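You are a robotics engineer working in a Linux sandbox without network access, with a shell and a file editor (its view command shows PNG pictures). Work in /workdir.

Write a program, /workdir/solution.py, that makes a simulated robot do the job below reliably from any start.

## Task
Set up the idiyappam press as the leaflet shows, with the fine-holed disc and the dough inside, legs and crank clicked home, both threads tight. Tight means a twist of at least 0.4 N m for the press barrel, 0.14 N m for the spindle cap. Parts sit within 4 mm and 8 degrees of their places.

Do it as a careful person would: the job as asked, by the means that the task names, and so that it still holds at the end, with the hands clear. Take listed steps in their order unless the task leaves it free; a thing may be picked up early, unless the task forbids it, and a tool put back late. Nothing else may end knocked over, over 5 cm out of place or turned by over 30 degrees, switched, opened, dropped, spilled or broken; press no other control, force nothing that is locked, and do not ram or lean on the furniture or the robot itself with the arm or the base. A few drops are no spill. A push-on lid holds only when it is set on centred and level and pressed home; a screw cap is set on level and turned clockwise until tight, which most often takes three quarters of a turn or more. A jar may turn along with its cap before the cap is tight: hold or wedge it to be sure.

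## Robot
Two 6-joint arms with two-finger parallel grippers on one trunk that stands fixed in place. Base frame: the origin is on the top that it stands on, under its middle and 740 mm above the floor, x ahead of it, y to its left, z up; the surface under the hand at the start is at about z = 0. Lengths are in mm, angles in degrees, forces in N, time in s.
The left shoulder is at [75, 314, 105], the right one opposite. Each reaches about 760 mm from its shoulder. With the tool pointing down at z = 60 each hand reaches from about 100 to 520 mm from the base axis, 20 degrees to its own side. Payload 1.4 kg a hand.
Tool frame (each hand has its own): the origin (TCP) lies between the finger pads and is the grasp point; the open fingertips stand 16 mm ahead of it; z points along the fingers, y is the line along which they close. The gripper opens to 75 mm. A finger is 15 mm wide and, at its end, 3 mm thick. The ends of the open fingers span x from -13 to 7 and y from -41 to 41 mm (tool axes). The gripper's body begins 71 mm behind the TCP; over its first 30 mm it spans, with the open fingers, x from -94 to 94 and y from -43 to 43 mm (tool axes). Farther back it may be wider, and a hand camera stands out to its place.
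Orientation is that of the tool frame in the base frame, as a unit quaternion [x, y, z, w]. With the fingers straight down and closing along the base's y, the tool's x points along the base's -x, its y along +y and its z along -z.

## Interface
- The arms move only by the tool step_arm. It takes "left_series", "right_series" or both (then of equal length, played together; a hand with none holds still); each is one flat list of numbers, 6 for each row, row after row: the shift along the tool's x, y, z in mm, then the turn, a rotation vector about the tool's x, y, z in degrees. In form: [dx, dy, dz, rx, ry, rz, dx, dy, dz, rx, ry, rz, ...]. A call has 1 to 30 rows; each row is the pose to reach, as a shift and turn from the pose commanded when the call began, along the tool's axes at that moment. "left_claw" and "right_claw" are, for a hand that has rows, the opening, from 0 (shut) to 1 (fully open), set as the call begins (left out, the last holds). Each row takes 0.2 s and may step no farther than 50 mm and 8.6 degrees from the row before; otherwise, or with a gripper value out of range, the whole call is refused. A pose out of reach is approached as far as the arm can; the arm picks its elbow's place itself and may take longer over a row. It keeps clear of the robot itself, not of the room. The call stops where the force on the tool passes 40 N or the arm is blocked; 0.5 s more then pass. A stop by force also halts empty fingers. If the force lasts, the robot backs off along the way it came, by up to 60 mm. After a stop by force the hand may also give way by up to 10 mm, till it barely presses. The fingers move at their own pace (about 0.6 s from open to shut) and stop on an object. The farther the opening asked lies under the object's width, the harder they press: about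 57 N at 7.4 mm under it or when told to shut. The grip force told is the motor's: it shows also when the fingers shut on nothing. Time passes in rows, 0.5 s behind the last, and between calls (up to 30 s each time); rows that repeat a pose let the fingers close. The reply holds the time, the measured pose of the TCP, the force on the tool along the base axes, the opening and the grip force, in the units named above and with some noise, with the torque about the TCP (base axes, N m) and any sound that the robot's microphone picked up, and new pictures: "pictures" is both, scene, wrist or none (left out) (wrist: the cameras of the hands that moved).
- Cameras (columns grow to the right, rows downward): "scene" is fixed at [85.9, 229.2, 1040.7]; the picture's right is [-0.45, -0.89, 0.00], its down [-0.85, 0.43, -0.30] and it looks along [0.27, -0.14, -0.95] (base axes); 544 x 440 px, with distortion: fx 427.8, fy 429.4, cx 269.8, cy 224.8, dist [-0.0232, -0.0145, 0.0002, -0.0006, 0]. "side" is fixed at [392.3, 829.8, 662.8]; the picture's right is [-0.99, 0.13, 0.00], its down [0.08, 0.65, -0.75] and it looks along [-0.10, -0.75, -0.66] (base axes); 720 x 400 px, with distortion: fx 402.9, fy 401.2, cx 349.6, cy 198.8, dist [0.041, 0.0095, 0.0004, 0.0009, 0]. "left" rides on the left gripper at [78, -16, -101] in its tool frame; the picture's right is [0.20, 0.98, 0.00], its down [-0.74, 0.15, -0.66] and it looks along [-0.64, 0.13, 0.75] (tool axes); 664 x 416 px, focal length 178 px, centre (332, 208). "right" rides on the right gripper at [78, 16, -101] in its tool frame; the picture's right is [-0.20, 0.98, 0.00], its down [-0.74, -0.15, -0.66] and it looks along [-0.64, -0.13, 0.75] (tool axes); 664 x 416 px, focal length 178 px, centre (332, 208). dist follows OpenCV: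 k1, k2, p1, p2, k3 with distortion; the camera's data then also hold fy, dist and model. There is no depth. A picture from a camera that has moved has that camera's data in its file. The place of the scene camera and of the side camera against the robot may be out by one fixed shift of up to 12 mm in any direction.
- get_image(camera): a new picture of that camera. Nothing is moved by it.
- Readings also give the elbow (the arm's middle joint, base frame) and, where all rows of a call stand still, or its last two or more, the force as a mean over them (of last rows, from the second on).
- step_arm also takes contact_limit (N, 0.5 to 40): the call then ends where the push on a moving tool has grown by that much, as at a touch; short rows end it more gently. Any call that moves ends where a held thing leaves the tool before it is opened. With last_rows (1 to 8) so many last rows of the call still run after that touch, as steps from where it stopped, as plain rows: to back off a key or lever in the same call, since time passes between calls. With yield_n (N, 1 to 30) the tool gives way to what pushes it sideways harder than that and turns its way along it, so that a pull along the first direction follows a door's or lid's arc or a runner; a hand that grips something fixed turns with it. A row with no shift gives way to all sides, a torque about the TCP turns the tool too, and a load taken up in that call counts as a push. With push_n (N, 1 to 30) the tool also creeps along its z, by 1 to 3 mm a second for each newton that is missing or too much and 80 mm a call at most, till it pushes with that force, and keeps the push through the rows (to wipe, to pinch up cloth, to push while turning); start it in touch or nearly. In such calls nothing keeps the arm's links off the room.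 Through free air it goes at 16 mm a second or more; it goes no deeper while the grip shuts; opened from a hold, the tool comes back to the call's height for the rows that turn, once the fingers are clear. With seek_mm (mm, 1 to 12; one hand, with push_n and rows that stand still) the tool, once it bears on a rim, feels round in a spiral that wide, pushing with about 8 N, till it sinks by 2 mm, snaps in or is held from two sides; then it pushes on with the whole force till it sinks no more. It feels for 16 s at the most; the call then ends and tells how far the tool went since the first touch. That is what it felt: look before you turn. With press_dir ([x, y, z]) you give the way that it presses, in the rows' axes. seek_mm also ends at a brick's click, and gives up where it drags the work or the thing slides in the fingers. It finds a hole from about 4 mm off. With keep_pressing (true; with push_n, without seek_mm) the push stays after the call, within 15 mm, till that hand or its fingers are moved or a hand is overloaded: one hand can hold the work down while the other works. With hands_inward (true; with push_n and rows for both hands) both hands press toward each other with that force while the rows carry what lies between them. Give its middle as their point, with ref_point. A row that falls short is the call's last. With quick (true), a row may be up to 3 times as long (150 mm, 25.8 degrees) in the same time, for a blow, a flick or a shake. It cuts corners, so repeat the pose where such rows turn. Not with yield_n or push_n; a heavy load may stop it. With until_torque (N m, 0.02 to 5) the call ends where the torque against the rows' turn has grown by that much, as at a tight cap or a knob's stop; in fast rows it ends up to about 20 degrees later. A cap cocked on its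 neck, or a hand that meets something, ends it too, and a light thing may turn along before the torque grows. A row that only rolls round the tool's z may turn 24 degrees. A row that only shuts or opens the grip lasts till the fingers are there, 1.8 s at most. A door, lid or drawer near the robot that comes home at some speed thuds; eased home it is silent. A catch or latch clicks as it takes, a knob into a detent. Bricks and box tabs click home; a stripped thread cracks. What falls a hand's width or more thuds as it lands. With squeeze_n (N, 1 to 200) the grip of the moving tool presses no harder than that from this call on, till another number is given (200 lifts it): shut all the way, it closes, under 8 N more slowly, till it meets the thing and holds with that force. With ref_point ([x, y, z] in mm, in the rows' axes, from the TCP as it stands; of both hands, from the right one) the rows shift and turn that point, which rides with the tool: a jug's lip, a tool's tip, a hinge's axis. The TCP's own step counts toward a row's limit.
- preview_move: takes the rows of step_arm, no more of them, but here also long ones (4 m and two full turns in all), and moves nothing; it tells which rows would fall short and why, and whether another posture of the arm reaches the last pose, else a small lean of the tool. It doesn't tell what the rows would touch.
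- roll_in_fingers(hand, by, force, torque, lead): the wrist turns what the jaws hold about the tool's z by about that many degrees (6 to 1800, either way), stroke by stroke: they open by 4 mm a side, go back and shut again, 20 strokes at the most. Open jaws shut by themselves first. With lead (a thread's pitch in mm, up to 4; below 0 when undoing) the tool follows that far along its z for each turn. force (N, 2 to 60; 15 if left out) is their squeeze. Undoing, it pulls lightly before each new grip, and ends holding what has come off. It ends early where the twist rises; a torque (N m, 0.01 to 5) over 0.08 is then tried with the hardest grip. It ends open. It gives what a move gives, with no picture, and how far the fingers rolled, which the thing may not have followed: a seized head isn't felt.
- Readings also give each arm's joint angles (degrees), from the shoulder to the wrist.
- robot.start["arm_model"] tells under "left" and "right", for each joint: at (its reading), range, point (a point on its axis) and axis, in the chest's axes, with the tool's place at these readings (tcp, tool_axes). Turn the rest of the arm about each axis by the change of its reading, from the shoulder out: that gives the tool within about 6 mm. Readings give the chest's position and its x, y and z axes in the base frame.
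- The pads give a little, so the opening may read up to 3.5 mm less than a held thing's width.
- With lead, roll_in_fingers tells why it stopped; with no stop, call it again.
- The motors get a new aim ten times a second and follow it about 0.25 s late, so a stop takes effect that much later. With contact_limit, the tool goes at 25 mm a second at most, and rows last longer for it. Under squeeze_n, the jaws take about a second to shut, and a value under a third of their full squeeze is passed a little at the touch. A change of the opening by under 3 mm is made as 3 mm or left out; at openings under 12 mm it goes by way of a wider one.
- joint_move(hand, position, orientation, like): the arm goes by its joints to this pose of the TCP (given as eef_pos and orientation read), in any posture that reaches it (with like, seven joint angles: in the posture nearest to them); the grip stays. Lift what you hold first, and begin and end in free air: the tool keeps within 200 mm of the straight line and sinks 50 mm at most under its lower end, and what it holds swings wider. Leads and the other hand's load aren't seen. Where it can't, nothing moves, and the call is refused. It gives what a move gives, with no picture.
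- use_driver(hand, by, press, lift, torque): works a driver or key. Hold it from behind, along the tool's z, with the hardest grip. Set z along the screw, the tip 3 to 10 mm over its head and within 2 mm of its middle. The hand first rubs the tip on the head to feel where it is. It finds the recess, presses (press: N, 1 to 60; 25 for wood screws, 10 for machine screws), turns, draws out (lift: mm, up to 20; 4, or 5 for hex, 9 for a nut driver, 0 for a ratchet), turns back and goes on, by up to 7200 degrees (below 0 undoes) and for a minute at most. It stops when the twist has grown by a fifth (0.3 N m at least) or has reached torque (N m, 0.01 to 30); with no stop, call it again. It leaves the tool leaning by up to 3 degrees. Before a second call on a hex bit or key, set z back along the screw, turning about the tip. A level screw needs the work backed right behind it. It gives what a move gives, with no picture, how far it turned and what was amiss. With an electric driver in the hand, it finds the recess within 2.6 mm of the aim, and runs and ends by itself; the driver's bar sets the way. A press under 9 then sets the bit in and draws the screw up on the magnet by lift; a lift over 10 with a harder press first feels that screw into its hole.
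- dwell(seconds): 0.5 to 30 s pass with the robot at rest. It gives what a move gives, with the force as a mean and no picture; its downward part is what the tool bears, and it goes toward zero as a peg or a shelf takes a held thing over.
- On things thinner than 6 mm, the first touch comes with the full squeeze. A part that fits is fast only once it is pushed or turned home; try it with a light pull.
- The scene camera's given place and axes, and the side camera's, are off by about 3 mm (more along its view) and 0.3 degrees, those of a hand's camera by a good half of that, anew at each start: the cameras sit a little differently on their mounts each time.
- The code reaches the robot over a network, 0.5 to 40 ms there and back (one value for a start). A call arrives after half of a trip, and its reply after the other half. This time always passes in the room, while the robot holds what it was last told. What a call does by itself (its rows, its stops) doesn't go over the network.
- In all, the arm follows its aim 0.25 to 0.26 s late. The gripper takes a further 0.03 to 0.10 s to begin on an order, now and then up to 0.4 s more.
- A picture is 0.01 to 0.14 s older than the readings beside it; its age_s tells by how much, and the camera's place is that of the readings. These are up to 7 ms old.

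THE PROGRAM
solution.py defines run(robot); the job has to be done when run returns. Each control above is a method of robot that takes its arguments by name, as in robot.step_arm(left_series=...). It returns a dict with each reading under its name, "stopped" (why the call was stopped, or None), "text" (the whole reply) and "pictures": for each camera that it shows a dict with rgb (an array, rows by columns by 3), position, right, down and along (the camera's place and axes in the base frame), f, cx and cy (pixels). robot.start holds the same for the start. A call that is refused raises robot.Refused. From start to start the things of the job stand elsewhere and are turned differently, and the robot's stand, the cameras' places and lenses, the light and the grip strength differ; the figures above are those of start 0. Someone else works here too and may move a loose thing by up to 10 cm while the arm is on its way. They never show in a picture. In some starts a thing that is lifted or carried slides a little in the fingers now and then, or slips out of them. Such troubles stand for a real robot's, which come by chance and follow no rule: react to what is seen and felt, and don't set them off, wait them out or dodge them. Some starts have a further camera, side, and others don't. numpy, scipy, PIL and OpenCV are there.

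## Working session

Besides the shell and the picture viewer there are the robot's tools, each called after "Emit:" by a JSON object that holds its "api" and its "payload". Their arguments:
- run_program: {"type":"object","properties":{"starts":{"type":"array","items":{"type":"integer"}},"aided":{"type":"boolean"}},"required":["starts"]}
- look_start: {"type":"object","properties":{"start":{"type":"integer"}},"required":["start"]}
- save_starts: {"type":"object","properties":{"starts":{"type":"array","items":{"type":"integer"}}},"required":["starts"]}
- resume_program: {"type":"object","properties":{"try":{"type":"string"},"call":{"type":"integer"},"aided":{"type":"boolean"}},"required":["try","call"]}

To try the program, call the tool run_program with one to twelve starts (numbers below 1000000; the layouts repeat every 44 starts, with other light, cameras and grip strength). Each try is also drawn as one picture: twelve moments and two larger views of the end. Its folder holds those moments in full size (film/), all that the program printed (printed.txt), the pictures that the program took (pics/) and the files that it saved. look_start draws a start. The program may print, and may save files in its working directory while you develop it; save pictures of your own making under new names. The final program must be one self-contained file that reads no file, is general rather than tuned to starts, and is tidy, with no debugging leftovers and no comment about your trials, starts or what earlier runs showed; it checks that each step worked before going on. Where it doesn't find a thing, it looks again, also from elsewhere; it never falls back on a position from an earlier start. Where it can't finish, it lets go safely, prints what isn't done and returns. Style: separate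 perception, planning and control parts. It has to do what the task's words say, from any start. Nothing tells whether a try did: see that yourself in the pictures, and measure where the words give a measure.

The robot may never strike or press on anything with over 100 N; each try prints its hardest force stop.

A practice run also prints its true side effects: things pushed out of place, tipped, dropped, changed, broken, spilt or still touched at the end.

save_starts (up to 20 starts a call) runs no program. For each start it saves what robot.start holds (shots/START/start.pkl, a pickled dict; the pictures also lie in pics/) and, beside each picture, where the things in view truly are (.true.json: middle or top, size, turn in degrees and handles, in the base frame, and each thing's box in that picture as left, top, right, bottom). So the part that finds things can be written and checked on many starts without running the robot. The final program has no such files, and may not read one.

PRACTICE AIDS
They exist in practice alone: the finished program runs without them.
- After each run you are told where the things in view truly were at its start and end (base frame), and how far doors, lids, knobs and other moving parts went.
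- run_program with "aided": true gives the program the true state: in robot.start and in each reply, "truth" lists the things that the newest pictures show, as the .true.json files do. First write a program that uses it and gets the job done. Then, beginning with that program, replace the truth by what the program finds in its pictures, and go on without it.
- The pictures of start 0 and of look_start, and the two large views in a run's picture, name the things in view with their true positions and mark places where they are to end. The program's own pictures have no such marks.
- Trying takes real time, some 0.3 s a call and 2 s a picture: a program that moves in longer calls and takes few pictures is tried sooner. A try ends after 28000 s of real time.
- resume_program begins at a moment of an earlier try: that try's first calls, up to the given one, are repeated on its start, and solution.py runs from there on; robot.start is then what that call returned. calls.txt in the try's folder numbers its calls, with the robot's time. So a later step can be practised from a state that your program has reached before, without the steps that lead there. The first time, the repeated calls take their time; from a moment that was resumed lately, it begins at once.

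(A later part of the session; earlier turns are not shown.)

```bash
cd /workdir; cat src/s50_bench* src/s60_plan*
```

```text
# ======================================================================================
# Perception: what is known of the table, and keeping it up to date
# ======================================================================================

class Setback(Exception):
    """Something did not go as meant; the step has to be looked at and tried again."""


KIT = {"bracket": (1, 4), "dish": (1, 4), "barrel": (1, 4), "cap": (1, 4), "disc": (3, 14),
       "piston": (1, 4), "dough": (1, 4), "crank": (1, 4), "leg": (3, 7)}    # number, foot height on a tray
HOSTS = {"leg": "board", "dish": "board", "bracket": "board", "disc": "bracket", "barrel": "bracket",
         "dough": "barrel", "piston": "barrel", "cap": "barrel", "crank": "cap"}    # in the leaflet's order
TRAY_FLOOR, BOARD_TOP = 4.0, 20.0
PRESS_PLAY = (1.5, 1.5, 0, 0, 0, 2)    # how far the press may shift and turn between two pictures
FOUND = 0.4                # match over several views from which a thing counts as found
SEEN = 0.3                 # match in one view from which a thing counts as still there
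GLIMPSED = 0.17            # the same for a thing that is half hidden
FINE_HOLES = 0.26          # coarseness below which a disc is the fine-holed one


class Bench:
    """The trays, the press as far as it is built (the board first), and the loose parts."""

    def __init__(self, scene):
        scene.rig.learn_table([scene], grid(WORK_AREA, 20.0))
        quality, board = best_first(standing([scene], "board", grid(WORK_AREA, 4.0), [], 3))[0]
        if quality < FOUND:
            raise Setback("the board is not in sight")
        board.pose = upright(board.place, wrap(yaw_of(board.pose) + 90, 120) - 90)
        self.trays, self.press, self.loose, self.spares = find_trays([scene]), [board], [], []
        self.doubted = set()
        fit([scene], self.things, [on_table(thing, 5, 2) for thing in self.things], (3, 2), [scene.rig])

    @property
    def board(self):
        return self.press[0]

    @property
    def things(self):
        return self.trays + self.press + self.loose + self.spares

    def fitted(self, kind):
        return [thing for thing in self.press if thing.kind == kind]

    def without(self, *things):
        return [thing for thing in self.things if thing not in things]

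    def on_board(self, thing):
        return norm((thing.place - self.board.place)[:2]) < 80

    def extent(self, border):
        points = np.vstack([thing.skin()[:, :2] for thing in (*self.trays, self.board)])
        return np.array([points.min(0) - border, points.max(0) + border])

    def goal(self, kind):
        """The pose that the next part of a kind is to have; of the legs, the farthest goes first."""
        place = self.fitted(HOSTS[kind])[0].place
        if kind == "leg":
            holes = apply(self.board.pose, LEG_SPOTS)
            place = max((hole for hole in holes
                         if all(norm(leg.place - hole) > LEG_CIRCLE for leg in self.fitted(kind))),
                        key=lambda hole: hole[0])
        return upright((*place[:2], HANDLING[kind].home), yaw_of(self.board.pose) + 13 * (kind == "barrel"))

    def seat_of(self, part):
        """The pose of a part when it has been let go in its place."""
        how = HANDLING[part.kind]
        height = how.let_go if part.kind in THREADS else how.home
        return upright((*self.goal(part.kind)[:2, 3], height), yaw_of(part.pose))

    def seat(self, part):
        part.pose = self.seat_of(part)
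        self.loose = [thing for thing in self.loose if thing is not part]
        self.press.append(part)

    # ---- the whole table, from many views ----

    def calibrate(self, rig, views, scene):
        """Finds a first estimate of an arm's errors from the outlines of the trays and the board."""
        table = grid(WORK_AREA, 20.0)
        rig.learn_table(views, table[sample(scene.map("pale"), scene.project(table)) > 128])
        marks = self.trays + [self.board]
        guesses = np.random.default_rng(0).normal(size=(6, 18)) * rig.spread * 0.7
        for rig.errors in [np.zeros(18), *guesses]:
            for view in views:
                view.jitter[:] = 0
                view.update()
            fit(views, marks, [], (30, 20, 12), [rig], jitter=0.3)
            fit(views, marks, [], (8, 5, 3), [rig], jitter=1.0)
            if np.mean([match(views, mark) for mark in marks]) > FOUND:
                return
        raise Setback("a hand's pictures do not agree with the scene camera's")

    def adjust(self, views, reaches, rigs=()):
        """Fits all things, and the errors of some rigs, to all views at once."""
        freedoms = [on_table(thing, 4, 2) for thing in self.without(*self.press)]
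        fit(views, self.things, freedoms + [Freedom(self.press, (4, 4, 0, 0, 0, 2))], reaches, rigs,
            jitter=1.0 if rigs else 2.0)

    def missing(self, kind):
        return KIT[kind][0] - sum(thing.kind == kind for thing in self.things)

    def floors(self, step):
        """Places where a stray part may be: on the table, on the trays, on the board."""
        places = grid(self.extent(100), step)
        for thing, height in zip((*self.trays, self.board), (TRAY_FLOOR, TRAY_FLOOR, BOARD_TOP)):
            hull = thing.shape.solids[0].hull
            local = apply(inverse(thing.pose), places) * (1, 1, 0) + hull.centre * UP
            places[hull.distance(local) < 0, 2] = height
        return [places[places[:, 2] == height] for height in (0, TRAY_FLOOR, BOARD_TOP)]

    def bare_spots(self):
        """Places on the table itself, before and between the trays."""
        spots, (low, high) = self.floors(30.0)[0], self.extent(0)
        return spots[((spots[:, :2] > (WORK_AREA[0, 0], low[1])) & (spots[:, :2] < high)).all(1)]

    def candidates(self, views, kind, strays):
        count = self.missing(kind) + 2
        found = standing(views, kind, grid(self.extent(20), 4.0) + KIT[kind][1] * UP, self.things, count)
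        for places in self.floors(4.0) if strays else []:
            found += standing(views, kind, places, self.things, count)
        for places in self.floors(6.0) if strays and kind in FALLS else []:
            found += lying(views, kind, places, self.things, count + 2)
        return [thing for quality, thing in best_first(found) if quality > FOUND + 0.05 * strays]

    def find_kit(self, views, strays=False):
        """Searches for the missing parts: as they are laid out or, as strays, in any way."""
        for kind in filter(self.missing, KIT):
            for thing in self.candidates(views, kind, strays):
                if self.missing(kind) and not any(thing.overlaps(other) for other in self.loose + self.spares):
                    coarse = kind == "disc" and coarseness(views, thing, self.things) > FINE_HOLES
                    (self.spares if coarse else self.loose).append(thing)

    def take_stock(self, views):
        """Checks everything against new views, and searches for what is no longer where it was."""
        fit(views, self.things, [], (6, 4), jitter=2.0)
        self.adjust(views, (3, 2))
        if match(views, self.board, self.things) < SEEN:
            for _, board in best_first(standing(views, "board", grid(around(self.board.place, 130), 4.0), [], 1)):
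                self.find_press(views, board.place, range(-180, 180, 10))
        self.loose, self.spares = ([thing for thing in things if match(views, thing, self.things) > FOUND]
                                   for things in (self.loose, self.spares))
        self.find_kit(views, strays=True)
        self.adjust(views, (2, 1.5))

    # ---- close up, from one view ----

    def sight(self, view, subjects, spread, held=()):
        """Refits some things and, by what stands around, the view; tells how well they match."""
        landmarks = [thing for thing in self.without(*subjects, *held)
                     if thing.kind == "tray" or norm((thing.place - view.eye)[:2]) < 300]

        def trial(reaches):
            fit([view], subjects + landmarks, [Freedom(subjects, spread)], reaches, others=held, jitter=3.0)
            return max(match([view], thing, [*self.things, *held]) for thing in subjects)

        return best_fit([view], subjects, trial, ((4, 2.5, 1.5), (8, 5, 3, 1.5)), enough=0.45)

    def sight_part(self, view, part):
        if self.sight(view, [part], (2, 2, 0.3, 0, 0, 3 * (part.fallen or part.shape.period > 0))) < SEEN:
            raise Setback(f"the {part.kind} is not where it was")

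    def sight_press(self, view, held=()):
        if self.sight(view, self.press, PRESS_PLAY, held) < SEEN:
            raise Setback("the press is not where it was")

    def sight_neighbours(self, view, part):
        """Checks that nothing in plain sight near a part has been moved."""
        for thing in set(self.loose + self.spares) - self.doubted - {part}:
            if (norm(thing.place - part.place) < 200 and view.visible(thing.skin(), self.without(thing)).all()
                    and match([view], thing, self.things) < GLIMPSED):
                self.doubted.add(thing)
                raise Setback(f"the {thing.kind} has been moved")

    def find_press(self, views, centre, turns):
        """Fits the press anew about a centre, from several guesses of how far it has turned."""
        def trial(turn):
            motion = upright((*centre[:2], 0), turn) @ pose(-self.board.place * (1, 1, 0))
            for thing in self.press:
                thing.pose = motion @ thing.pose
            fit(views, self.press, [Freedom(self.press, (3, 3, 0, 0, 0, 4))], (6, 4, 2.5))
            return sum(match(views, thing, self.things) for thing in self.press)

        best_fit(views, self.press, trial, turns)

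    def sight_fitted(self, view, part, turns=(0,)):
        """Refits a part that sits in the press, and tells how well it matches."""
        flat = part.kind == "dish"
        spread = (2, 2, 0, 0, 0, 0) if flat else (2, 2, 2, 2, 2, 4 * bool(part.shape.period))
        shifts = [np.zeros(3)] + flat * [polar(4, angle) for angle in range(0, 360, 60)]

        def trial(start):
            part.pose = part.pose @ upright(*start)
            fit([view], [part], [Freedom([part], spread)], (4, 2.5, 1.5), others=self.press)
            return match([view], part, self.press)

        return best_fit([view], [part], trial, itertools.product(shifts, turns))

    def confirm(self, view, part):
        """Checks the part that was seated last; one that has not clicked must show in its place."""
        self.press.remove(part)
        self.sight(view, self.press, PRESS_PLAY, [part])
        seen = Thing(part.kind, self.seat_of(part))
        quality = self.sight_fitted(view, seen)
        off = norm((seen.place - self.seat_of(part)[:3, 3])[:2]) > 2.8
        if quality < (GLIMPSED if part.kind == "dough" else FOUND) and part.kind not in CLICKING:
            raise Setback(f"the {part.kind} does not show in its place")
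        if off and part.kind == "dish":
            self.loose.append(seen)
            raise Setback("the dish sits off its place")
        self.seat(part)
        if quality > SEEN and not off:
            part.pose = upright((*seen.place[:2], part.place[2]), yaw_of(seen.pose))

    def find_inside(self, view, kind):
        """Tells whether a part has fallen into its place; one that has to click is still loose there."""
        part = Thing(kind, self.seat_of(Thing(kind, self.board.pose)))
        turns = np.arange(0, part.shape.period or 1, 15)
        if self.sight_fitted(view, part, turns) < (GLIMPSED if kind == "dough" else FOUND):
            return False
        if kind in CLICKING:
            part.pose = upright(part.place, yaw_of(part.pose))
            self.loose.append(part)
        else:
            self.seat(part)
            self.confirm(view, part)
        return True


def sight_held(view, kind, grip):
    """Fits a part in the fingers as it was taken, and as it may have slid or swung since.

    Gives for either the match and the part's pose in the tool's frame.
    """
    part = Thing("squeezed dough" if kind == "dough" else kind, grip)
    frame = upright(apply(view.tool, TIP), heading_of(view.tool))
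    by_wall = np.array([0.8, 0.4, 0.5, 2.6, 1.5, 1.0]) * bool(HANDLING[kind].offset)

    def refit(sink, swing, spread, reach):
        part.pose = frame @ pose(-sink * UP, rot([0, swing, 0])) @ inverse(frame) @ view.tool @ grip
        fit([view], [part], [Freedom([part], spread + by_wall, frame)], (reach, 2, 1.5))
        return match([view], part), inverse(view.tool) @ part.pose

    slid = [refit(sink, swing, (1.2, 0.3, 1.5, 0.4, 2, 2.5), 4)
            for sink in (1, 4, 7, 11) for swing in (0, -5, 5, -11, 11)]
    return refit(0, 0, (0.6, 0.3, 0.5, 0.4, 1, 0.5), 2.5), max(slid, key=lambda entry: entry[0])
# ======================================================================================
# Planning: reach, free space and routes
# ======================================================================================

def tool_at(point, heading, tilt):
    """The pose of the tool that has its tip at a point."""
    turn = tool_turn(heading, tilt)
    return pose(point - turn @ TIP, turn)


def radial(arm, point):
    return bearing(point - arm.kinematics.base)


def margin(arm, tool):
    return arm.kinematics.margin(arm.motors(tool))


def least_tilt(arm, spots, start=0.0, spare=3.0):
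    """The least tilt at which the tip reaches all these points with their headings, or None."""
    for tilt in np.arange(start, 66, 2.0):
        if all(margin(arm, tool_at(point, heading, tilt)) > spare for point, heading in spots):
            return tilt
    return None


def column(centre, radius, height):
    return np.array([polar(radius, angle, z) + (*centre, 0)
                     for angle in range(0, 360, 15) for z in np.arange(0, height, 20)])


ROBOT_BODY = np.vstack([column((60, 300), 66, 180), column((60, -300), 66, 180),
                        column((-30, 0), 60, 500)])


class Space:
    """What stands in the way of a hand: things, the robot's body, the table, the leaflet behind."""

    BACK_SLOPE = 0.6

    def __init__(self, things, back, floor=0.0):
        self.points = np.vstack([ROBOT_BODY] + [thing.skin() for thing in things])
        self.back, self.floor = back, floor

    def plus(self, thing):
        space = Space([], self.back, self.floor)
        space.points = np.vstack([self.points, thing.skin()])
        return space

    def clearance(self, tool, hulls, above=-np.inf):
        """Least distance of hulls on the tool from what is in the way above a height."""
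        points = self.points[(norm(self.points - tool[:3, 3]) < 230) & (self.points[:, 2] > above)]
        least = 100.0
        for hull, frame in hulls:
            frame = tool @ frame
            x, _, z = apply(frame, hull.corners).T
            least = min(least, (self.back + self.BACK_SLOPE * z - x).min())
            if self.floor > above:
                least = min(least, z.min() - self.floor)
            near = points[norm(points - apply(frame, hull.centre)) < hull.radius + least]
            if len(near):
                least = min(least, hull.distance(apply(inverse(frame), near)).min())
        return least


def hand_hulls(gap):
    return gripper_hulls(gap) + [(CAMERA_STALK, np.eye(4))]


def raised(arm, q, height, back):
    """Motor angles with the tip at a height at the least, and drawn back toward the arm's foot."""
    tool = arm.rig.chain(q)[2]
    point = apply(tool, TIP)
    point[2] = max(point[2], height)
    point -= polar(back, radial(arm, point))
    tilt = least_tilt(arm, [(point, heading_of(tool))], tilt_of(tool), 1.0)
    return None if tilt is None else arm.motors(tool_at(point, heading_of(tool), tilt))


def route(arm, space, hulls, start, end):
    """Corners of a short way through the joints that keeps clear, the more so the farther out."""
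    def tool(q):
        return arm.rig.chain(q)[2]

    ends = [(tool(q)[:3, 3], space.clearance(tool(q), hulls)) for q in (start, end)]

    def lack(corners):
        worst = 0.0
        for a, b in zip(corners, corners[1:]):
            for share in np.linspace(0, 1, 2 + int(abs(b - a).max() / 2.5))[1:]:
                here = tool(a + (b - a) * share)
                need = min(32.0, *(room + 0.25 * norm(here[:3, 3] - at) for at, room in ends))
                worst = max(worst, need - space.clearance(here, hulls))
                if worst > best[0]:
                    return worst
        return worst

    ways = [[start, end]]
    for height, back in itertools.product(range(100, 380, 40), (0, 110)):
        first, last = raised(arm, start, height, 0), raised(arm, end, height, back)
        ways += [[start, *vias, end] for vias in ([first], [last], [first, last])
                 if all(via is not None for via in vias)]
    best = np.inf, None
    for corners in sorted(ways, key=lambda way: norm(np.diff(way, axis=0)).sum()):
        best = min(best, (lack(corners), corners), key=lambda entry: entry[0])
        if best[0] < 2.0:
            break
    return best[1][1:]


def rest_pose(arm):
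    return arm.rig.chain(np.array([-78.0 * arm.sign, -10, -3, 81, 0, 0]))[2]


def survey_poses(arm, space, board, count=10):
    """Poses from which a hand sees the board and the trays, with its joints as varied as can be."""
    options = []
    for x, y, swing, (z, lean) in itertools.product((-60, 0, 60), range(-330, 331, 55), (-50, 0, 50),
                                                    ((165, 0), (230, 0), (165, 28))):
        target = np.array([board[0] + x, board[1] + y, z])
        heading = radial(arm, target) + swing
        point = target - polar(0.45 * z + 2 * lean, heading)
        if norm((point - arm.kinematics.base)[:2]) > 210 and abs(heading) < 85:
            tilt = least_tilt(arm, [(point, heading)], lean, 5.0)
            tool = tool_at(point, heading, tilt or 0.0)
            if (tilt is not None and tilt < 31 and arm.motors(tool)[2] > -52
                    and space.clearance(tool, hand_hulls(75)) > 28):
                options.append(tool)
    angles = np.array([arm.motors(tool) for tool in options]) * (1, 1, 0.7, 2, 1.5, 0.5)
    chosen = [min(range(len(options)), key=lambda i: norm(options[i][:2, 3] - board[:2] + (70, 0)))]
    while len(chosen) < count:
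        chosen.append(norm(angles[:, None] - angles[chosen]).min(1).argmax())
    return [options[i] for i in sorted(chosen, key=lambda i: arm.sign * angles[i, 0])]


HOVER = 45.0               # over a part before it is taken
ABOVE_ENTRY = 15.0         # over the press before a part goes in
STROKE = 96.0              # of the hand as it screws


@dataclass(frozen=True)
class Grasp:
    """Which arm takes a part, and how."""

    arm: object
    how: Handling
    heading: float
    tilt: float
    side: int = 1
    axis: tuple = (0, 0, 1)    # from the part's foot toward the grip

    def tool(self, foot, turned=0.0):
        """The tool's pose when the part's foot is at a place and the part is turned by an angle."""
        how, heading = self.how, self.heading + turned
        point = foot + how.height * np.array(self.axis) + polar(self.side * how.offset, heading + 90)
        return (turn_about(point, polar(-self.side * how.flare, heading))
                @ tool_at(point, heading, self.tilt))


def effort(arm, space, tool, gap, rise, push=0.0):
    """How awkward it is to come down by a height to a pose and to push there; inf if impossible."""
    low, high = arm.motors(tool), arm.motors(shifted(tool, rise * UP))
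    lead = arm.lead(low, TIP, -push * UP)
    spare = min(arm.kinematics.margin(q) for q in (low, high, low + lead))
    if spare < 2.5 or min(apply(tool, hull.corners)[:, 2].min() for hull in (*PALM, CAMERA_STALK)) < 12:
        return np.inf
    fingertips = apply(tool, TIP)[2] - TIP_DEPTH
    room = min(space.clearance(shifted(tool, height * UP), hand_hulls(gap), fingertips + 1)
               for height in np.linspace(0, rise, 3))
    if room < 2:
        return np.inf
    return (2 * max(0, 12 - room) + 0.08 * abs(low[5]) + 0.4 * max(0, -40 - low[2])
            + max(0, 6 - spare) + 2 * max(0, abs(lead).max() - 15))


def headings(arm, place):
    return radial(arm, place) + np.arange(-90, 91, 15)


def obstacles(bench, part):
    """What the hand must miss as it takes a part: all else, and the crank's own knob."""
    space = Space(bench.without(part), bench.extent(0)[1, 0])
    return space.plus(part) if part.kind == "crank" else space


def lift_of(bench, part):
    """How far a part has to be lifted straight up to be free."""
    return max(HOVER, bench.on_board(part) * (HANDLING[part.kind].entry + ABOVE_ENTRY - part.place[2]))


def plan_transfer(arms, bench, part, goal):
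    """The best grasp for taking a part to a goal, and the angle that it is turned by on the way."""
    how, space, lift = HANDLING[part.kind], obstacles(bench, part), lift_of(bench, part)
    foot = goal[:3, 3] * (1, 1, 0) + how.let_go * UP
    rise, period = how.entry + ABOVE_ENTRY - how.let_go, part.shape.period
    best = np.inf, None, None
    for tilt, arm, side in itertools.product(range(4, 60, 3), arms, (1, -1)[:1 + bool(how.offset)]):
        if tilt >= best[0]:
            break

        @functools.cache
        def placing(heading):
            tool = Grasp(arm, how, heading, tilt, side).tool(foot)
            return effort(arm, space, tool, how.parting, rise, how.push)

        for heading in headings(arm, part.place):
            grasp = Grasp(arm, how, heading, tilt, side)
            cost = tilt + effort(arm, space, grasp.tool(part.place), how.opening, lift)
            if cost >= best[0]:
                continue
            ends = []
            if period:
                turn = yaw_of(goal) - yaw_of(part.pose)
                ends += [(wrap(heading + turn + k), 0) for k in np.arange(0, 360, period)]
            if part.kind != "bracket":
                ends += [(end, 10 * bool(period)) for end in headings(arm, foot)]
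            for end, penalty in ends:
                if cost + penalty + placing(end) < best[0]:
                    best = cost + penalty + placing(end), grasp, wrap(end - heading)
    if best[1] is None:
        raise Setback(f"no arm can bring the {part.kind} to its place")
    return best[1:]


def plan_regrip(arms, bench, part, push, stroke=0.0):
    """The best grasp for pushing a part of the press, or for turning it by a stroke."""
    how, space = HANDLING[part.kind], obstacles(bench, part)
    best = np.inf, None
    for tilt, arm in itertools.product(range(4, 60, 3), arms):
        if tilt >= best[0]:
            break
        for heading in headings(arm, part.place) + stroke / 2:
            grasp = Grasp(arm, how, heading, tilt)
            cost = tilt + max(effort(arm, space, grasp.tool(part.place, turned), how.opening, rise, push)
                              for turned, rise in ((0, 25), (-stroke / 2, 0), (-stroke - 12, 0)))
            best = min(best, (cost, grasp), key=lambda entry: entry[0])
    if best[1] is None:
        raise Setback(f"no arm can get hold of the {part.kind}")
    return best[1]


def fallen_grasps(arms, space, part, leans, heights):
    """Grasps of a fallen part with the fingers leaning toward its foot, the easiest first."""
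    space, axis, options = space.plus(part), part.pose[:3, 2], []
    lowest_tip = part.skin()[:, 2].min() + 10.5
    for arm, lean, height, way in itertools.product(arms, leans, heights, (1, -1)):
        how = replace(HANDLING[part.kind], height=height, **FALLS[part.kind].grip)
        heading, shortfall = bearing(-way * axis), max(lowest_tip - apply(part.pose, height * UP)[2], 0)
        side = np.sign(part.pose[:3, 0] @ polar(1, heading + 90))
        grasp = Grasp(arm, how, heading, way * lean, side, tuple(axis + shortfall / height * UP))
        cost = effort(arm, space, grasp.tool(part.place), how.opening, HOVER)
        options.append((cost + 0.5 * abs(lean - leans[0]), grasp))
    return [grasp for cost, grasp in sorted(options, key=lambda entry: entry[0]) if cost < np.inf]


def plan_righting(arms, bench, part):
    """A grasp for a fallen part, and a pose on the bare table: standing, or else lying handier."""
    fall, space = FALLS[part.kind], Space(bench.without(part), bench.extent(0)[1, 0])
    roll = Rotation.from_matrix(part.pose[:3, :3]).as_euler("ZYZ", degrees=True)[2]
    hulls, spots = Thing(part.kind, np.eye(4)).hulls(), bench.bare_spots()
    steep = range(42, 26, -3), fall.heights[:1]
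    anyhow = sorted(range(-42, 43, 6), key=abs), fall.heights
    for grips, lean in ((steep, fall.rights_itself), (anyhow, fall.lean)):
        poses = [shifted(resting(part.kind, yaw, lean, roll), spot) for yaw in range(0, 360, 20) for spot in spots]
        ends = [Thing(part.kind, end) for end in poses if space.clearance(end, hulls, 0.5) > 22]
        for grasp in fallen_grasps(arms, space, part, *grips)[:8]:
            hold = inverse(part.pose) @ grasp.tool(part.place)
            costs = [effort(grasp.arm, space.plus(end), end.pose @ hold, grasp.how.parting, HOVER) for end in ends]
            for cost, end in sorted(zip(costs, ends), key=lambda entry: entry[0]):
                if cost < np.inf and (grips is steep or len(fallen_grasps(arms, space, end, *steep)) > 3):
                    return grasp, end.pose
    raise Setback(f"no arm can stand the {part.kind} up")
```

```bash
cd /workdir; cat src/s70_control* 
```

```text
# ======================================================================================
# Control
# ======================================================================================

class Stopped(Setback):
    """A move was refused, or ended before its last row."""


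class Arm:
    """One arm: the aim given to its motors, their readings, and the true pose of its tool."""

    OPENING = 75.0
    STIFFNESS = np.radians([80.0, 80.0, 80.0, 10.0, 10.0, 10.0])    # N m for each degree of lag
    FRICTION = np.array([0.24, 0.31, 0.43, 0.34, 0.3, 0.25])        # degrees of lag lost to friction
    LOADED = np.array([0.0, 0.05, 0.0, 0.0, 0.0, 0.0])              # and more for each N m borne

    def __init__(self, body, name):
        self.body, self.name = body, name
        self.sign = 1 if name == "right" else -1
        self.kinematics = Kinematics((60, -300 * self.sign, 105))
        start = body.robot.start
        self.read(start)
        self.aim = self.joints.copy()
        self.rig = Rig(inverse(self.kinematics.tool(self.joints)) @ camera_pose(start["pictures"][name]),
                       self.kinematics)
        self.held, self.grip = None, None  # the part in the fingers, and its pose in the tool's frame
        self.taken = None                  # that pose as it was at first
        self.how, self.source = None, None    # its handling, and the pose that it was taken from
        self.adrift = True                 # whether the robot's aim may differ from the one kept here
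        self.shut, self.squeeze = False, 200.0
        self.trim = np.zeros(6)            # joint errors that the last picture showed
        self.learnt = np.zeros((2, 6))     # further lag met in each way of each joint

    @property
    def load(self):
        return HANDLING[self.held.kind].mass if self.held else 0.0

    def read(self, reply):
        """Takes in a reply; the joint angles are sharpened by the reading of the tool's pose."""
        def value(key):
            return np.array(reply[f"{self.name}_{key}"], float)

        angles = value("joint angles")[[0, 1, 3, 4, 5, 6]] - (0, 0, 90, 0, 90, 0)
        angles *= (self.sign, 1, 1, 1, self.sign, self.sign)
        tool = self.kinematics.tool(angles)
        miss = np.r_[value("eef_pos") - tool[:3, 3],
                     rotvec(Rotation.from_quat(value("orientation")).as_matrix() @ tool[:3, :3].T)]
        weight = np.repeat([0.4, 0.8], 3)
        rows = self.kinematics.jacobian(angles, tool[:3, 3]) * weight[:, None]
        self.joints = angles + np.linalg.solve(rows.T @ rows + np.eye(6), rows.T @ (miss * weight))
        self.gap, self.force, self.torque = float(value("finger_gap")), value("contact_force"), value("torque")

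    def drag(self):
        """The way in which each motor pulls its link, from -1 to 1."""
        return np.tanh((self.aim - self.joints - self.lead(self.joints)) / 0.1)

    def links(self):
        """Joint angles as the links stand, before the rig's constant errors."""
        return self.joints + self.rig.bend(self.joints, self.drag(), self.load)

    @property
    def tool(self):
        return self.rig.chain(self.links() + self.trim)[2]

    def foot_height(self):
        """How high the foot of the held part is."""
        return (self.tool @ self.grip)[2, 3]

    def motors(self, tool):
        """Motor angles that bring the tool to a true pose."""
        q = self.kinematics.joints(inverse(self.rig.foot()) @ tool) - self.rig.errors[:6] - self.trim
        return q - self.rig.bend(q, 0.0, self.load)

    def rows(self, aims):
        back = inverse(self.kinematics.tool(self.aim))
        steps = [back @ self.kinematics.tool(q) for q in aims]
        return [float(x) for step in steps for x in (*step[:3, 3], *rotvec(step))]

    def play(self, aims, gap=None, **options):
        """Sends the motors through a list of aims."""
        if gap is not None:
            self.shut = gap == 0
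            options[f"{self.name}_claw"] = float(np.clip(gap / self.OPENING, 0, 1))
        aims = np.clip(aims, self.kinematics.LOW + 0.5, self.kinematics.HIGH - 0.5)
        for first in range(0, len(aims), 30):
            part = aims[first:first + 30]
            options[f"{self.name}_series"] = self.rows(part)
            reply = self.body.call("step_arm", **options)
            self.aim = part[-1]
            if "left the tool" in (reply["stopped"] or ""):
                self.held = None
            if reply["stopped"] or "out of reach" in reply["text"]:
                self.aim, self.adrift = self.joints.copy(), True
                raise Stopped(reply["stopped"] or "a pose was out of reach")

    def set_fingers(self, gap, squeeze=200.0):
        options = {"squeeze_n": squeeze} if squeeze != self.squeeze else {}
        self.squeeze = squeeze
        self.play([self.aim] * (9 if squeeze < 60 else 5), gap, **options)

    def anchor(self):
        """In free air, makes the robot's aim and the one kept here the same."""
        tool = self.kinematics.tool(self.aim)
        self.body.call("joint_move", hand=self.name, position=tool[:3, 3].tolist(),
                       orientation=Rotation.from_matrix(tool[:3, :3]).as_quat().tolist())
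        self.adrift = False

    def between(self, start, end, speed):
        """Aims from one to another, straight in the joints, no farther apart than speed (mm)."""
        tools = [self.kinematics.tool(start + (end - start) * share) for share in np.linspace(0, 1, 9)]
        steps = [inverse(a) @ b for a, b in zip(tools, tools[1:])]
        count = 8 * max(max(norm(step[:3, 3]) / speed, norm(rotvec(step)) / min(speed / 4, 7.5))
                        for step in steps)
        count = max(int(np.ceil(count)), 1)
        return [start + (end - start) * (i + 1) / count for i in range(count)]

    def follow(self, corners, speed=35.0, rest=1, **options):
        """Moves through a list of motor angles."""
        aims = [self.aim]
        for corner in corners:
            aims += self.between(aims[-1], corner, speed)
        self.play(aims[1:] + aims[-1:] * rest, **options)

    def lead(self, q, point=(0, 0, 0), force=(0, 0, 0), torque=(0, 0, 0)):
        """By how much the aim must lead the motors to bear the load and to exert a wrench."""
        points, axes, tool = self.rig.chain(q)
        weight = self.kinematics.gravity(q, self.load) - self.kinematics.gravity(q)
        push = np.cross(axes, apply(tool, point) - points) @ force / 1000
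        return (push + axes @ torque - weight) / self.STIFFNESS

    def aim_for(self, tool, *wrench):
        q = self.motors(tool)
        return q + self.lead(q, *wrench)

    def go(self, tools, speed=35.0, **options):
        """Moves through a list of true poses."""
        self.follow([self.aim_for(tool) for tool in tools], speed, **options)

    def approach(self, tool, point=TIP, speed=10.0, **options):
        """A short move to a true pose that allows for friction; a point of the tool is exact.

        The wrist joints jerk when they start, so small errors of theirs are left to the arm.
        """
        change = self.motors(tool) - self.motors(self.tool)
        spot = apply(self.kinematics.tool(self.joints), point)
        jacobian = self.kinematics.jacobian(self.joints, spot)[:3]
        left = change[3:] * (abs(change[3:]) < 0.6)
        change += np.r_[np.linalg.solve(jacobian[:, :3], jacobian[:, 3:] @ left), -left]
        moving = np.r_[norm(jacobian.T[:3]) * abs(change[:3]) > 0.3, change[3:] != 0]
        way = np.sign(change)
        goal = self.joints + change + self.rig.PLAY * (way - self.drag())
        side = (way > 0).astype(int), np.arange(6)
        friction = self.FRICTION + self.LOADED * abs(self.kinematics.gravity(goal, self.load))
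        aim = goal + self.lead(goal) + way * friction + self.learnt[side]
        self.follow([np.where(moving, aim, self.aim)], speed, **options)
        if abs(goal - self.joints)[moving].max(initial=0) < 1.0:
            self.learnt[side] = (self.learnt[side] + 0.3 * moving * (goal - self.joints)).clip(-0.5, 0.5)

    def settle(self, tool, point=TIP, within=1.5):
        """Approaches a pose, and again as long as a point of the tool misses it."""
        for _ in range(4):
            self.approach(tool, point)
            if norm(apply(self.tool, point) - apply(tool, point)) < within:
                return

    def press(self, tools, force, speed=12.0, **options):
        """Moves through true poses with a lead that presses down at the tip."""
        self.follow([self.aim_for(tool, TIP, -force * UP) for tool in tools], speed, **options)

    def rise(self, height):
        """Lifts the hand straight up, leaning it further where it would not reach otherwise."""
        tools, tool = [], self.tool
        for lift in np.linspace(0, height, 2 + int(height / 15))[1:]:
            point = apply(tool, TIP) + lift * UP
            tilt = least_tilt(self, [(point, heading_of(tool))], tilt_of(tool), 1.0)
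            if tilt is not None:
                lean = polar(tilt_of(tool) - tilt, heading_of(tool) + 90)
                tools.append(turn_about(point, lean) @ shifted(tool, lift * UP))
        self.go(tools, 15.0)

    def check_grip(self, kind, width):
        if abs(self.gap - width) > min(5.0, 0.8 * width):
            raise Setback(f"the fingers do not hold the {kind}")

    def hold(self, part, how):
        """Notes how a part sits between the fingers that have shut on it, and lined it up."""
        if not part.shape.period and not part.fallen:
            part.pose = upright(part.place, heading_of(self.tool))
        grip = inverse(self.tool) @ part.pose
        if not how.offset:
            centre, axis = apply(grip, how.height * UP), grip[:3, 2]
            grip = turn_about(centre, np.degrees(np.cross(axis, axis * (1, 0, 1)))) @ grip
            grip[1, 3] -= centre[1]
        self.held, self.how, self.grip, self.taken, self.source = part, how, grip, grip, part.pose

    def let_go(self, gap):
        self.press([self.tool], 0.0)
        self.held = None
        self.set_fingers(gap, self.squeeze)

    def view(self):
        """A new picture of the hand's camera; fitting it goes on to correct the arm's trim."""
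        view = View(self.body.picture(self.name), self.rig, self.links(), gripper_hulls(self.gap, grown=2))
        view.jitter = self.trim = self.trim.copy()
        view.update()
        return view


class Body:
    """The robot: both arms, the scene camera and the microphone."""

    def __init__(self, robot):
        self.robot, self.heard = robot, ""
        self.arms = [Arm(self, name) for name in ("left", "right")]
        self.scene_rig = Rig(camera_pose(robot.start["pictures"]["scene"]))

    def call(self, control, **arguments):
        try:
            reply = getattr(self.robot, control)(**arguments)
        except self.robot.Refused as refusal:
            raise Stopped(f"the robot refused a move: {refusal}") from None
        for arm in self.arms:
            arm.read(reply)
        self.heard += str(reply.get("heard") or "")
        return reply

    def picture(self, camera):
        return self.robot.get_image(camera=camera)["pictures"][camera]

    def scene(self):
        return View(self.picture("scene"), self.scene_rig)
```

```bash
cd /workdir; cat src/s80_job* 
```

```text
# ======================================================================================
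# The job
# ======================================================================================

ATTEMPTS = 8
HOPS = [polar(radius, angle) for radius, angle in ((0, 0), (0, 0), (1.5, 0), (1.5, 180), (1.5, 90), (1.5, 270))]


class Job:
    """Builds the press step by step, and checks each step."""

    def __init__(self, robot):
        self.body = Body(robot)
        self.arms, self.bench = self.body.arms, None
        self.out = None                    # the arm that is away from its rest
        self.tight = set()
        self.setbacks = collections.Counter()

    # ---- getting about ----

    def space(self, arm):
        if self.bench is None:
            return Space([], 480, 125)
        return Space(self.bench.without(arm.held), self.bench.extent(0)[1, 0])

    def travel(self, arm, tool, gap=None):
        """Takes a hand through free air to a pose; the other one makes way first."""
        if self.out not in (None, arm):
            self.park()
        self.out = arm
        if arm.adrift:
            arm.anchor()
        arm.trim = np.zeros(6)
        hulls = hand_hulls(max(arm.gap, gap or 0))
        if arm.held:
            hulls += Thing(arm.held.kind, arm.grip).hulls()
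        corners = route(arm, self.space(arm), hulls, arm.aim, arm.aim_for(tool))
        arm.follow(corners, 28 if arm.held else 45, rest=2, gap=gap)

    def park(self):
        if self.out:
            self.travel(self.out, rest_pose(self.out))
            self.out = None

    # ---- looking over the table ----

    def look_round(self, arm, board, count):
        views = []
        for tool in survey_poses(arm, self.space(arm), board.place, count):
            self.travel(arm, tool, Arm.OPENING)
            views.append(arm.view())
        self.park()
        return views

    def survey(self):
        """Finds the things, and by them the errors of the cameras and the arms."""
        for arm in self.arms:
            if arm.adrift:
                arm.aim = arm.motors(shifted(arm.tool, 15 * UP))
            self.travel(arm, rest_pose(arm))
            self.out = None
        scene = self.body.scene()
        bench, views = Bench(scene), []
        for arm in self.arms:
            taken = self.look_round(arm, bench.board, 10 + self.setbacks.total())
            bench.calibrate(arm.rig, taken, scene)
            views += taken
        rigs = [scene.rig] + [arm.rig for arm in self.arms]
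        bench.adjust([scene, *views], (4, 3, 2), rigs)
        bench.find_kit(views)
        bench.adjust([scene, *views], (3, 2, 1.5), rigs)
        self.bench = bench

    def look_again(self, count):
        self.bench.take_stock([view for arm in self.arms for view in self.look_round(arm, self.bench.board, count)])

    # ---- taking a part ----

    def take(self, grasp, part):
        arm, how = grasp.arm, grasp.how
        lift = lift_of(self.bench, part)
        self.travel(arm, grasp.tool(part.place + lift * UP), how.opening)
        view = arm.view()
        self.bench.sight_part(view, part)
        self.bench.sight_neighbours(view, part)
        for height in (*np.arange(lift, 30, -15)[1:], 22, 10):
            arm.approach(grasp.tool(part.place + height * UP))
        self.bench.sight_part(arm.view(), part)
        arm.approach(grasp.tool(part.place + 5 * UP))
        arm.settle(grasp.tool(part.place))
        arm.set_fingers(0, how.squeeze)
        arm.check_grip(part.kind, how.width)
        arm.hold(part, how)
        arm.rise(lift)
        arm.check_grip(part.kind, how.width)

    def put_down(self, arm, end):
        """Brings the held part over a pose, lowers it till it touches, and lets go."""
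        def tool(height):
            return shifted(end, height * UP) @ inverse(arm.grip)

        part, lift = arm.held, lift_of(self.bench, Thing(arm.held.kind, end))
        self.travel(arm, tool(lift))
        part.pose = arm.tool @ arm.grip
        self.bench.sight(arm.view(), self.bench.trays, np.zeros(6), [part])
        for height in (*np.arange(lift - 5, 6, -5), 3, 0, -2):
            arm.approach(tool(height), arm.grip[:3, 3])
            if arm.foot_height() > end[2, 3] + height + 3.5:
                break
        part.pose = end
        arm.let_go(arm.how.parting)
        arm.rise(lift)

    # ---- setting it in ----

    def aim_in(self, arm, heading, height):
        """The tool's pose that has the held part upright over its goal, its foot at a height."""
        goal = self.bench.goal(arm.held.kind)
        yaw = yaw_of(tool_turn(heading, tilt_of(arm.tool)) @ arm.grip[:3, :3])
        if arm.held.kind == "bracket":
            yaw += wrap(yaw_of(goal) - yaw, 120)
        return upright((*goal[:2, 3], height), yaw) @ inverse(arm.grip)

    def sight_both(self, arm, doubt):
        """Refits the held part and the press in one picture; a slide is believed if it shows clearly."""
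        arm.check_grip(arm.held.kind, arm.how.width)
        view = arm.view()
        masks, view.own_hulls = view.own_hulls, gripper_hulls(arm.gap + 2)
        steady, slid = sight_held(view, arm.held.kind, arm.taken)
        view.own_hulls = masks
        quality, grip = slid if slid[0] > steady[0] + (0.02 if doubt else 0.07) else steady
        if quality < 0.25:
            raise Setback(f"the {arm.held.kind} does not show in the fingers")
        arm.grip, arm.held.pose = grip, view.tool @ grip
        self.bench.sight_press(view, [arm.held])

    def set_in(self, arm, heading):
        part, how = arm.held, HANDLING[arm.held.kind]
        top, tool = how.entry + ABOVE_ENTRY, functools.partial(self.aim_in, arm, heading)
        self.body.heard = ""
        self.travel(arm, tool(top))
        for attempt, hop in enumerate(HOPS):
            self.sight_both(arm, attempt % 2)
            for height in (10, 5):
                arm.approach(shifted(tool(how.entry + height), hop), arm.grip[:3, 3])
            self.sight_both(arm, attempt % 2)
            if self.lower(arm, lambda height: shifted(tool(height), hop)):
                break
            arm.rise(top - arm.foot_height())
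        else:
            raise Setback(f"the {part.kind} does not go in")
        if part.kind in CLICKING:
            self.click(arm, tool(how.home), how.push)
        part.pose = arm.tool @ arm.grip
        self.bench.seat(part)
        arm.let_go(how.parting)
        arm.rise(max(top - how.let_go, 25))
        self.bench.confirm(arm.view(), part)

    @staticmethod
    def lower(arm, tool):
        """Lowers the held part into the press, pushing where it catches; tells whether it went in."""
        how = HANDLING[arm.held.kind]
        start = how.entry + 5
        for height in np.linspace(start, how.let_go, 1 + int(np.ceil((start - how.let_go) / 6)))[1:]:
            if arm.foot_height() > height + 1.5 or height == how.let_go:
                arm.approach(tool(height), arm.grip[:3, 3])
            level = arm.foot_height()
            if level > height + 3 and how.push:
                for force in np.arange(3, min(how.push, 12) + 1, 3):
                    arm.press([tool(level - 2)], force, rest=2)
                    if arm.foot_height() < level - 2.5:
                        break
                else:
                    return level < how.entry - 5
            elif level > height + 6:
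                return False
        if how.let_go == how.home or arm.held.kind in THREADS:
            arm.press([tool(how.let_go)], min(how.push, 6), rest=2)
        return arm.foot_height() < how.let_go + (6 if arm.held.kind in CLICKING else 3)

    def click(self, arm, tool, usual):
        """Pushes harder and harder till the held part is heard to snap home."""
        with contextlib.suppress(Stopped):
            for force in (10, *np.arange(usual - 8, usual + 15, 3)):
                if "snap" not in self.body.heard and arm.force[2] < 33:
                    arm.press([tool], force, rest=2)
        if "snap" not in self.body.heard:
            raise Setback(f"the {arm.held.kind} does not click home")

    def look_inside(self, kind):
        """Looks whether a part that is nowhere else has fallen into its place in the press."""
        how, part = HANDLING[kind], Thing(kind, self.bench.goal(kind))
        above = Thing(kind, shifted(part.pose, (how.entry + ABOVE_ENTRY - how.home) * UP))
        grasp = plan_regrip(self.arms, self.bench, above, 0.0)
        self.travel(grasp.arm, grasp.tool(above.place), Arm.OPENING)
        view = grasp.arm.view()
        self.bench.sight_press(view)
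        return self.bench.find_inside(view, kind)

    def fit_part(self, kind):
        parts = [thing for thing in self.bench.loose if thing.kind == kind]
        if self.bench.missing(kind) and (kind == "leg" or not parts) and self.look_inside(kind):
            return
        if not parts:
            raise Setback(f"the {kind} is not to be found")
        part = min(parts, key=lambda thing: (not self.bench.on_board(thing), thing.place[0]))
        if part.fallen:
            grasp, end = plan_righting(self.arms, self.bench, part)
            self.take(grasp, part)
            self.put_down(grasp.arm, end)
            raise Setback(f"the {kind} had fallen over")
        grasp, turn = plan_transfer(self.arms, self.bench, part, self.bench.goal(kind))
        self.take(grasp, part)
        self.set_in(grasp.arm, grasp.heading + turn)

    # ---- screwing ----

    def screw(self, kind):
        """Turns a part clockwise, stroke by stroke, till the twist tells that it is tight."""
        part, how, thread = self.bench.fitted(kind)[0], HANDLING[kind], THREADS[kind]
        grasp = plan_regrip(self.arms, self.bench, part, thread["push"], STROKE)
        arm = grasp.arm
        self.travel(arm, grasp.tool(part.place + 25 * UP), how.opening)
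        self.bench.sight_press(arm.view())
        arm.approach(grasp.tool(part.place + 12 * UP))
        turned, free, twist, firm = 0.0, [0.12], 0.0, 0
        while turned < 1700:
            for height in (4, 1, 0):
                arm.approach(grasp.tool(part.place + height * UP))
            arm.set_fingers(0)
            arm.check_grip(kind, how.width)
            angle, start = 0.0, heading_of(arm.tool)
            while angle < STROKE + 10 * (twist > 0.13) and firm < 3:
                step = 2.0 if twist > 0.13 else 8.0 if turned + angle > 850 else 24.0
                push = thread["push"] if twist > 0.13 else 4.5
                foot = np.r_[part.place[:2], apply(arm.tool, TIP)[2] - how.height]
                arm.press([grasp.tool(foot, -a) for a in np.arange(angle + step, angle, -8)[::-1]], push, 24.0, rest=2)
                angle += step
                twist = arm.torque[2] - np.median(free)
                firm += 3 if twist > 1.2 * thread["twist"] else twist > thread["twist"]
                if twist < 0.13:
                    free.append(arm.torque[2])
            centre = apply(arm.tool, TIP)
            arm.let_go(how.opening)
            made = wrap(start - heading_of(arm.tool))
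            turned += made
            part.pose = upright((*part.place[:2], max(how.let_go - turned / 180, how.home)), yaw_of(part.pose) - made)
            if firm >= 3:
                break
            arm.go([grasp.tool(part.place + 6 * UP, -a) for a in np.linspace(angle, 0, 7)])
        else:
            raise Setback(f"the {kind} does not get tight")
        self.tight.add(kind)
        arm.rise(25)
        view, yaw = arm.view(), yaw_of(part.pose)
        self.bench.find_press([view], centre, range(0, -30, -4))
        self.bench.sight_press(view)
        part.pose = upright(part.place, yaw)
        self.bench.sight_part(view, part)

    # ---- the order of things ----

    def remaining(self):
        """The steps that are still to do, each as its name and its action."""
        if self.bench is None:
            yield "look over the table", self.survey
        for kind in HOSTS:
            names = [f"set in leg {number}" for number in (1, 2, 3)] if kind == "leg" else [f"set in the {kind}"]
            for name in names[len(self.bench.fitted(kind)) if self.bench else 0:]:
                yield name, functools.partial(self.fit_part, kind)
            if kind in THREADS and kind not in self.tight:
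                yield f"screw the {kind} tight", functools.partial(self.screw, kind)

    def withdraw(self):
        """Puts back what the working hand still holds, and takes the hand out of the way."""
        arm = self.out
        if arm and arm.held and arm.held in self.bench.loose and arm.gap > 0.4:
            arm.held.pose = arm.tool @ arm.grip
            arm.rise(lift_of(self.bench, arm.held))
            self.put_down(arm, arm.source)
        elif arm:
            arm.held = None
            if arm.shut:
                arm.let_go(arm.gap + 15)
            arm.rise(HOVER)
        self.park()

    def work(self):
        upset = False
        while step := next(self.remaining(), None):
            name, action = step
            try:
                if upset:
                    self.withdraw()
                    if self.bench:
                        self.look_again(5 + self.setbacks[name] % 4)
                else:
                    action()
                upset = False
            except Setback as setback:
                print(f"Setback ({name}): {setback}")
                upset = True
                self.setbacks[name] += 1
                if self.setbacks[name] == ATTEMPTS:
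                    return
        self.park()


def run(robot):
    job = Job(robot)
    try:
        job.work()
    except Exception as error:
        print(f"Broken off: {error!r}")
    for _ in range(3):
        with contextlib.suppress(Setback):
            job.withdraw()
    undone = [name for name, _ in job.remaining()]
    print("Not done: " + ", ".join(undone) if undone else "The press is set up.")
```

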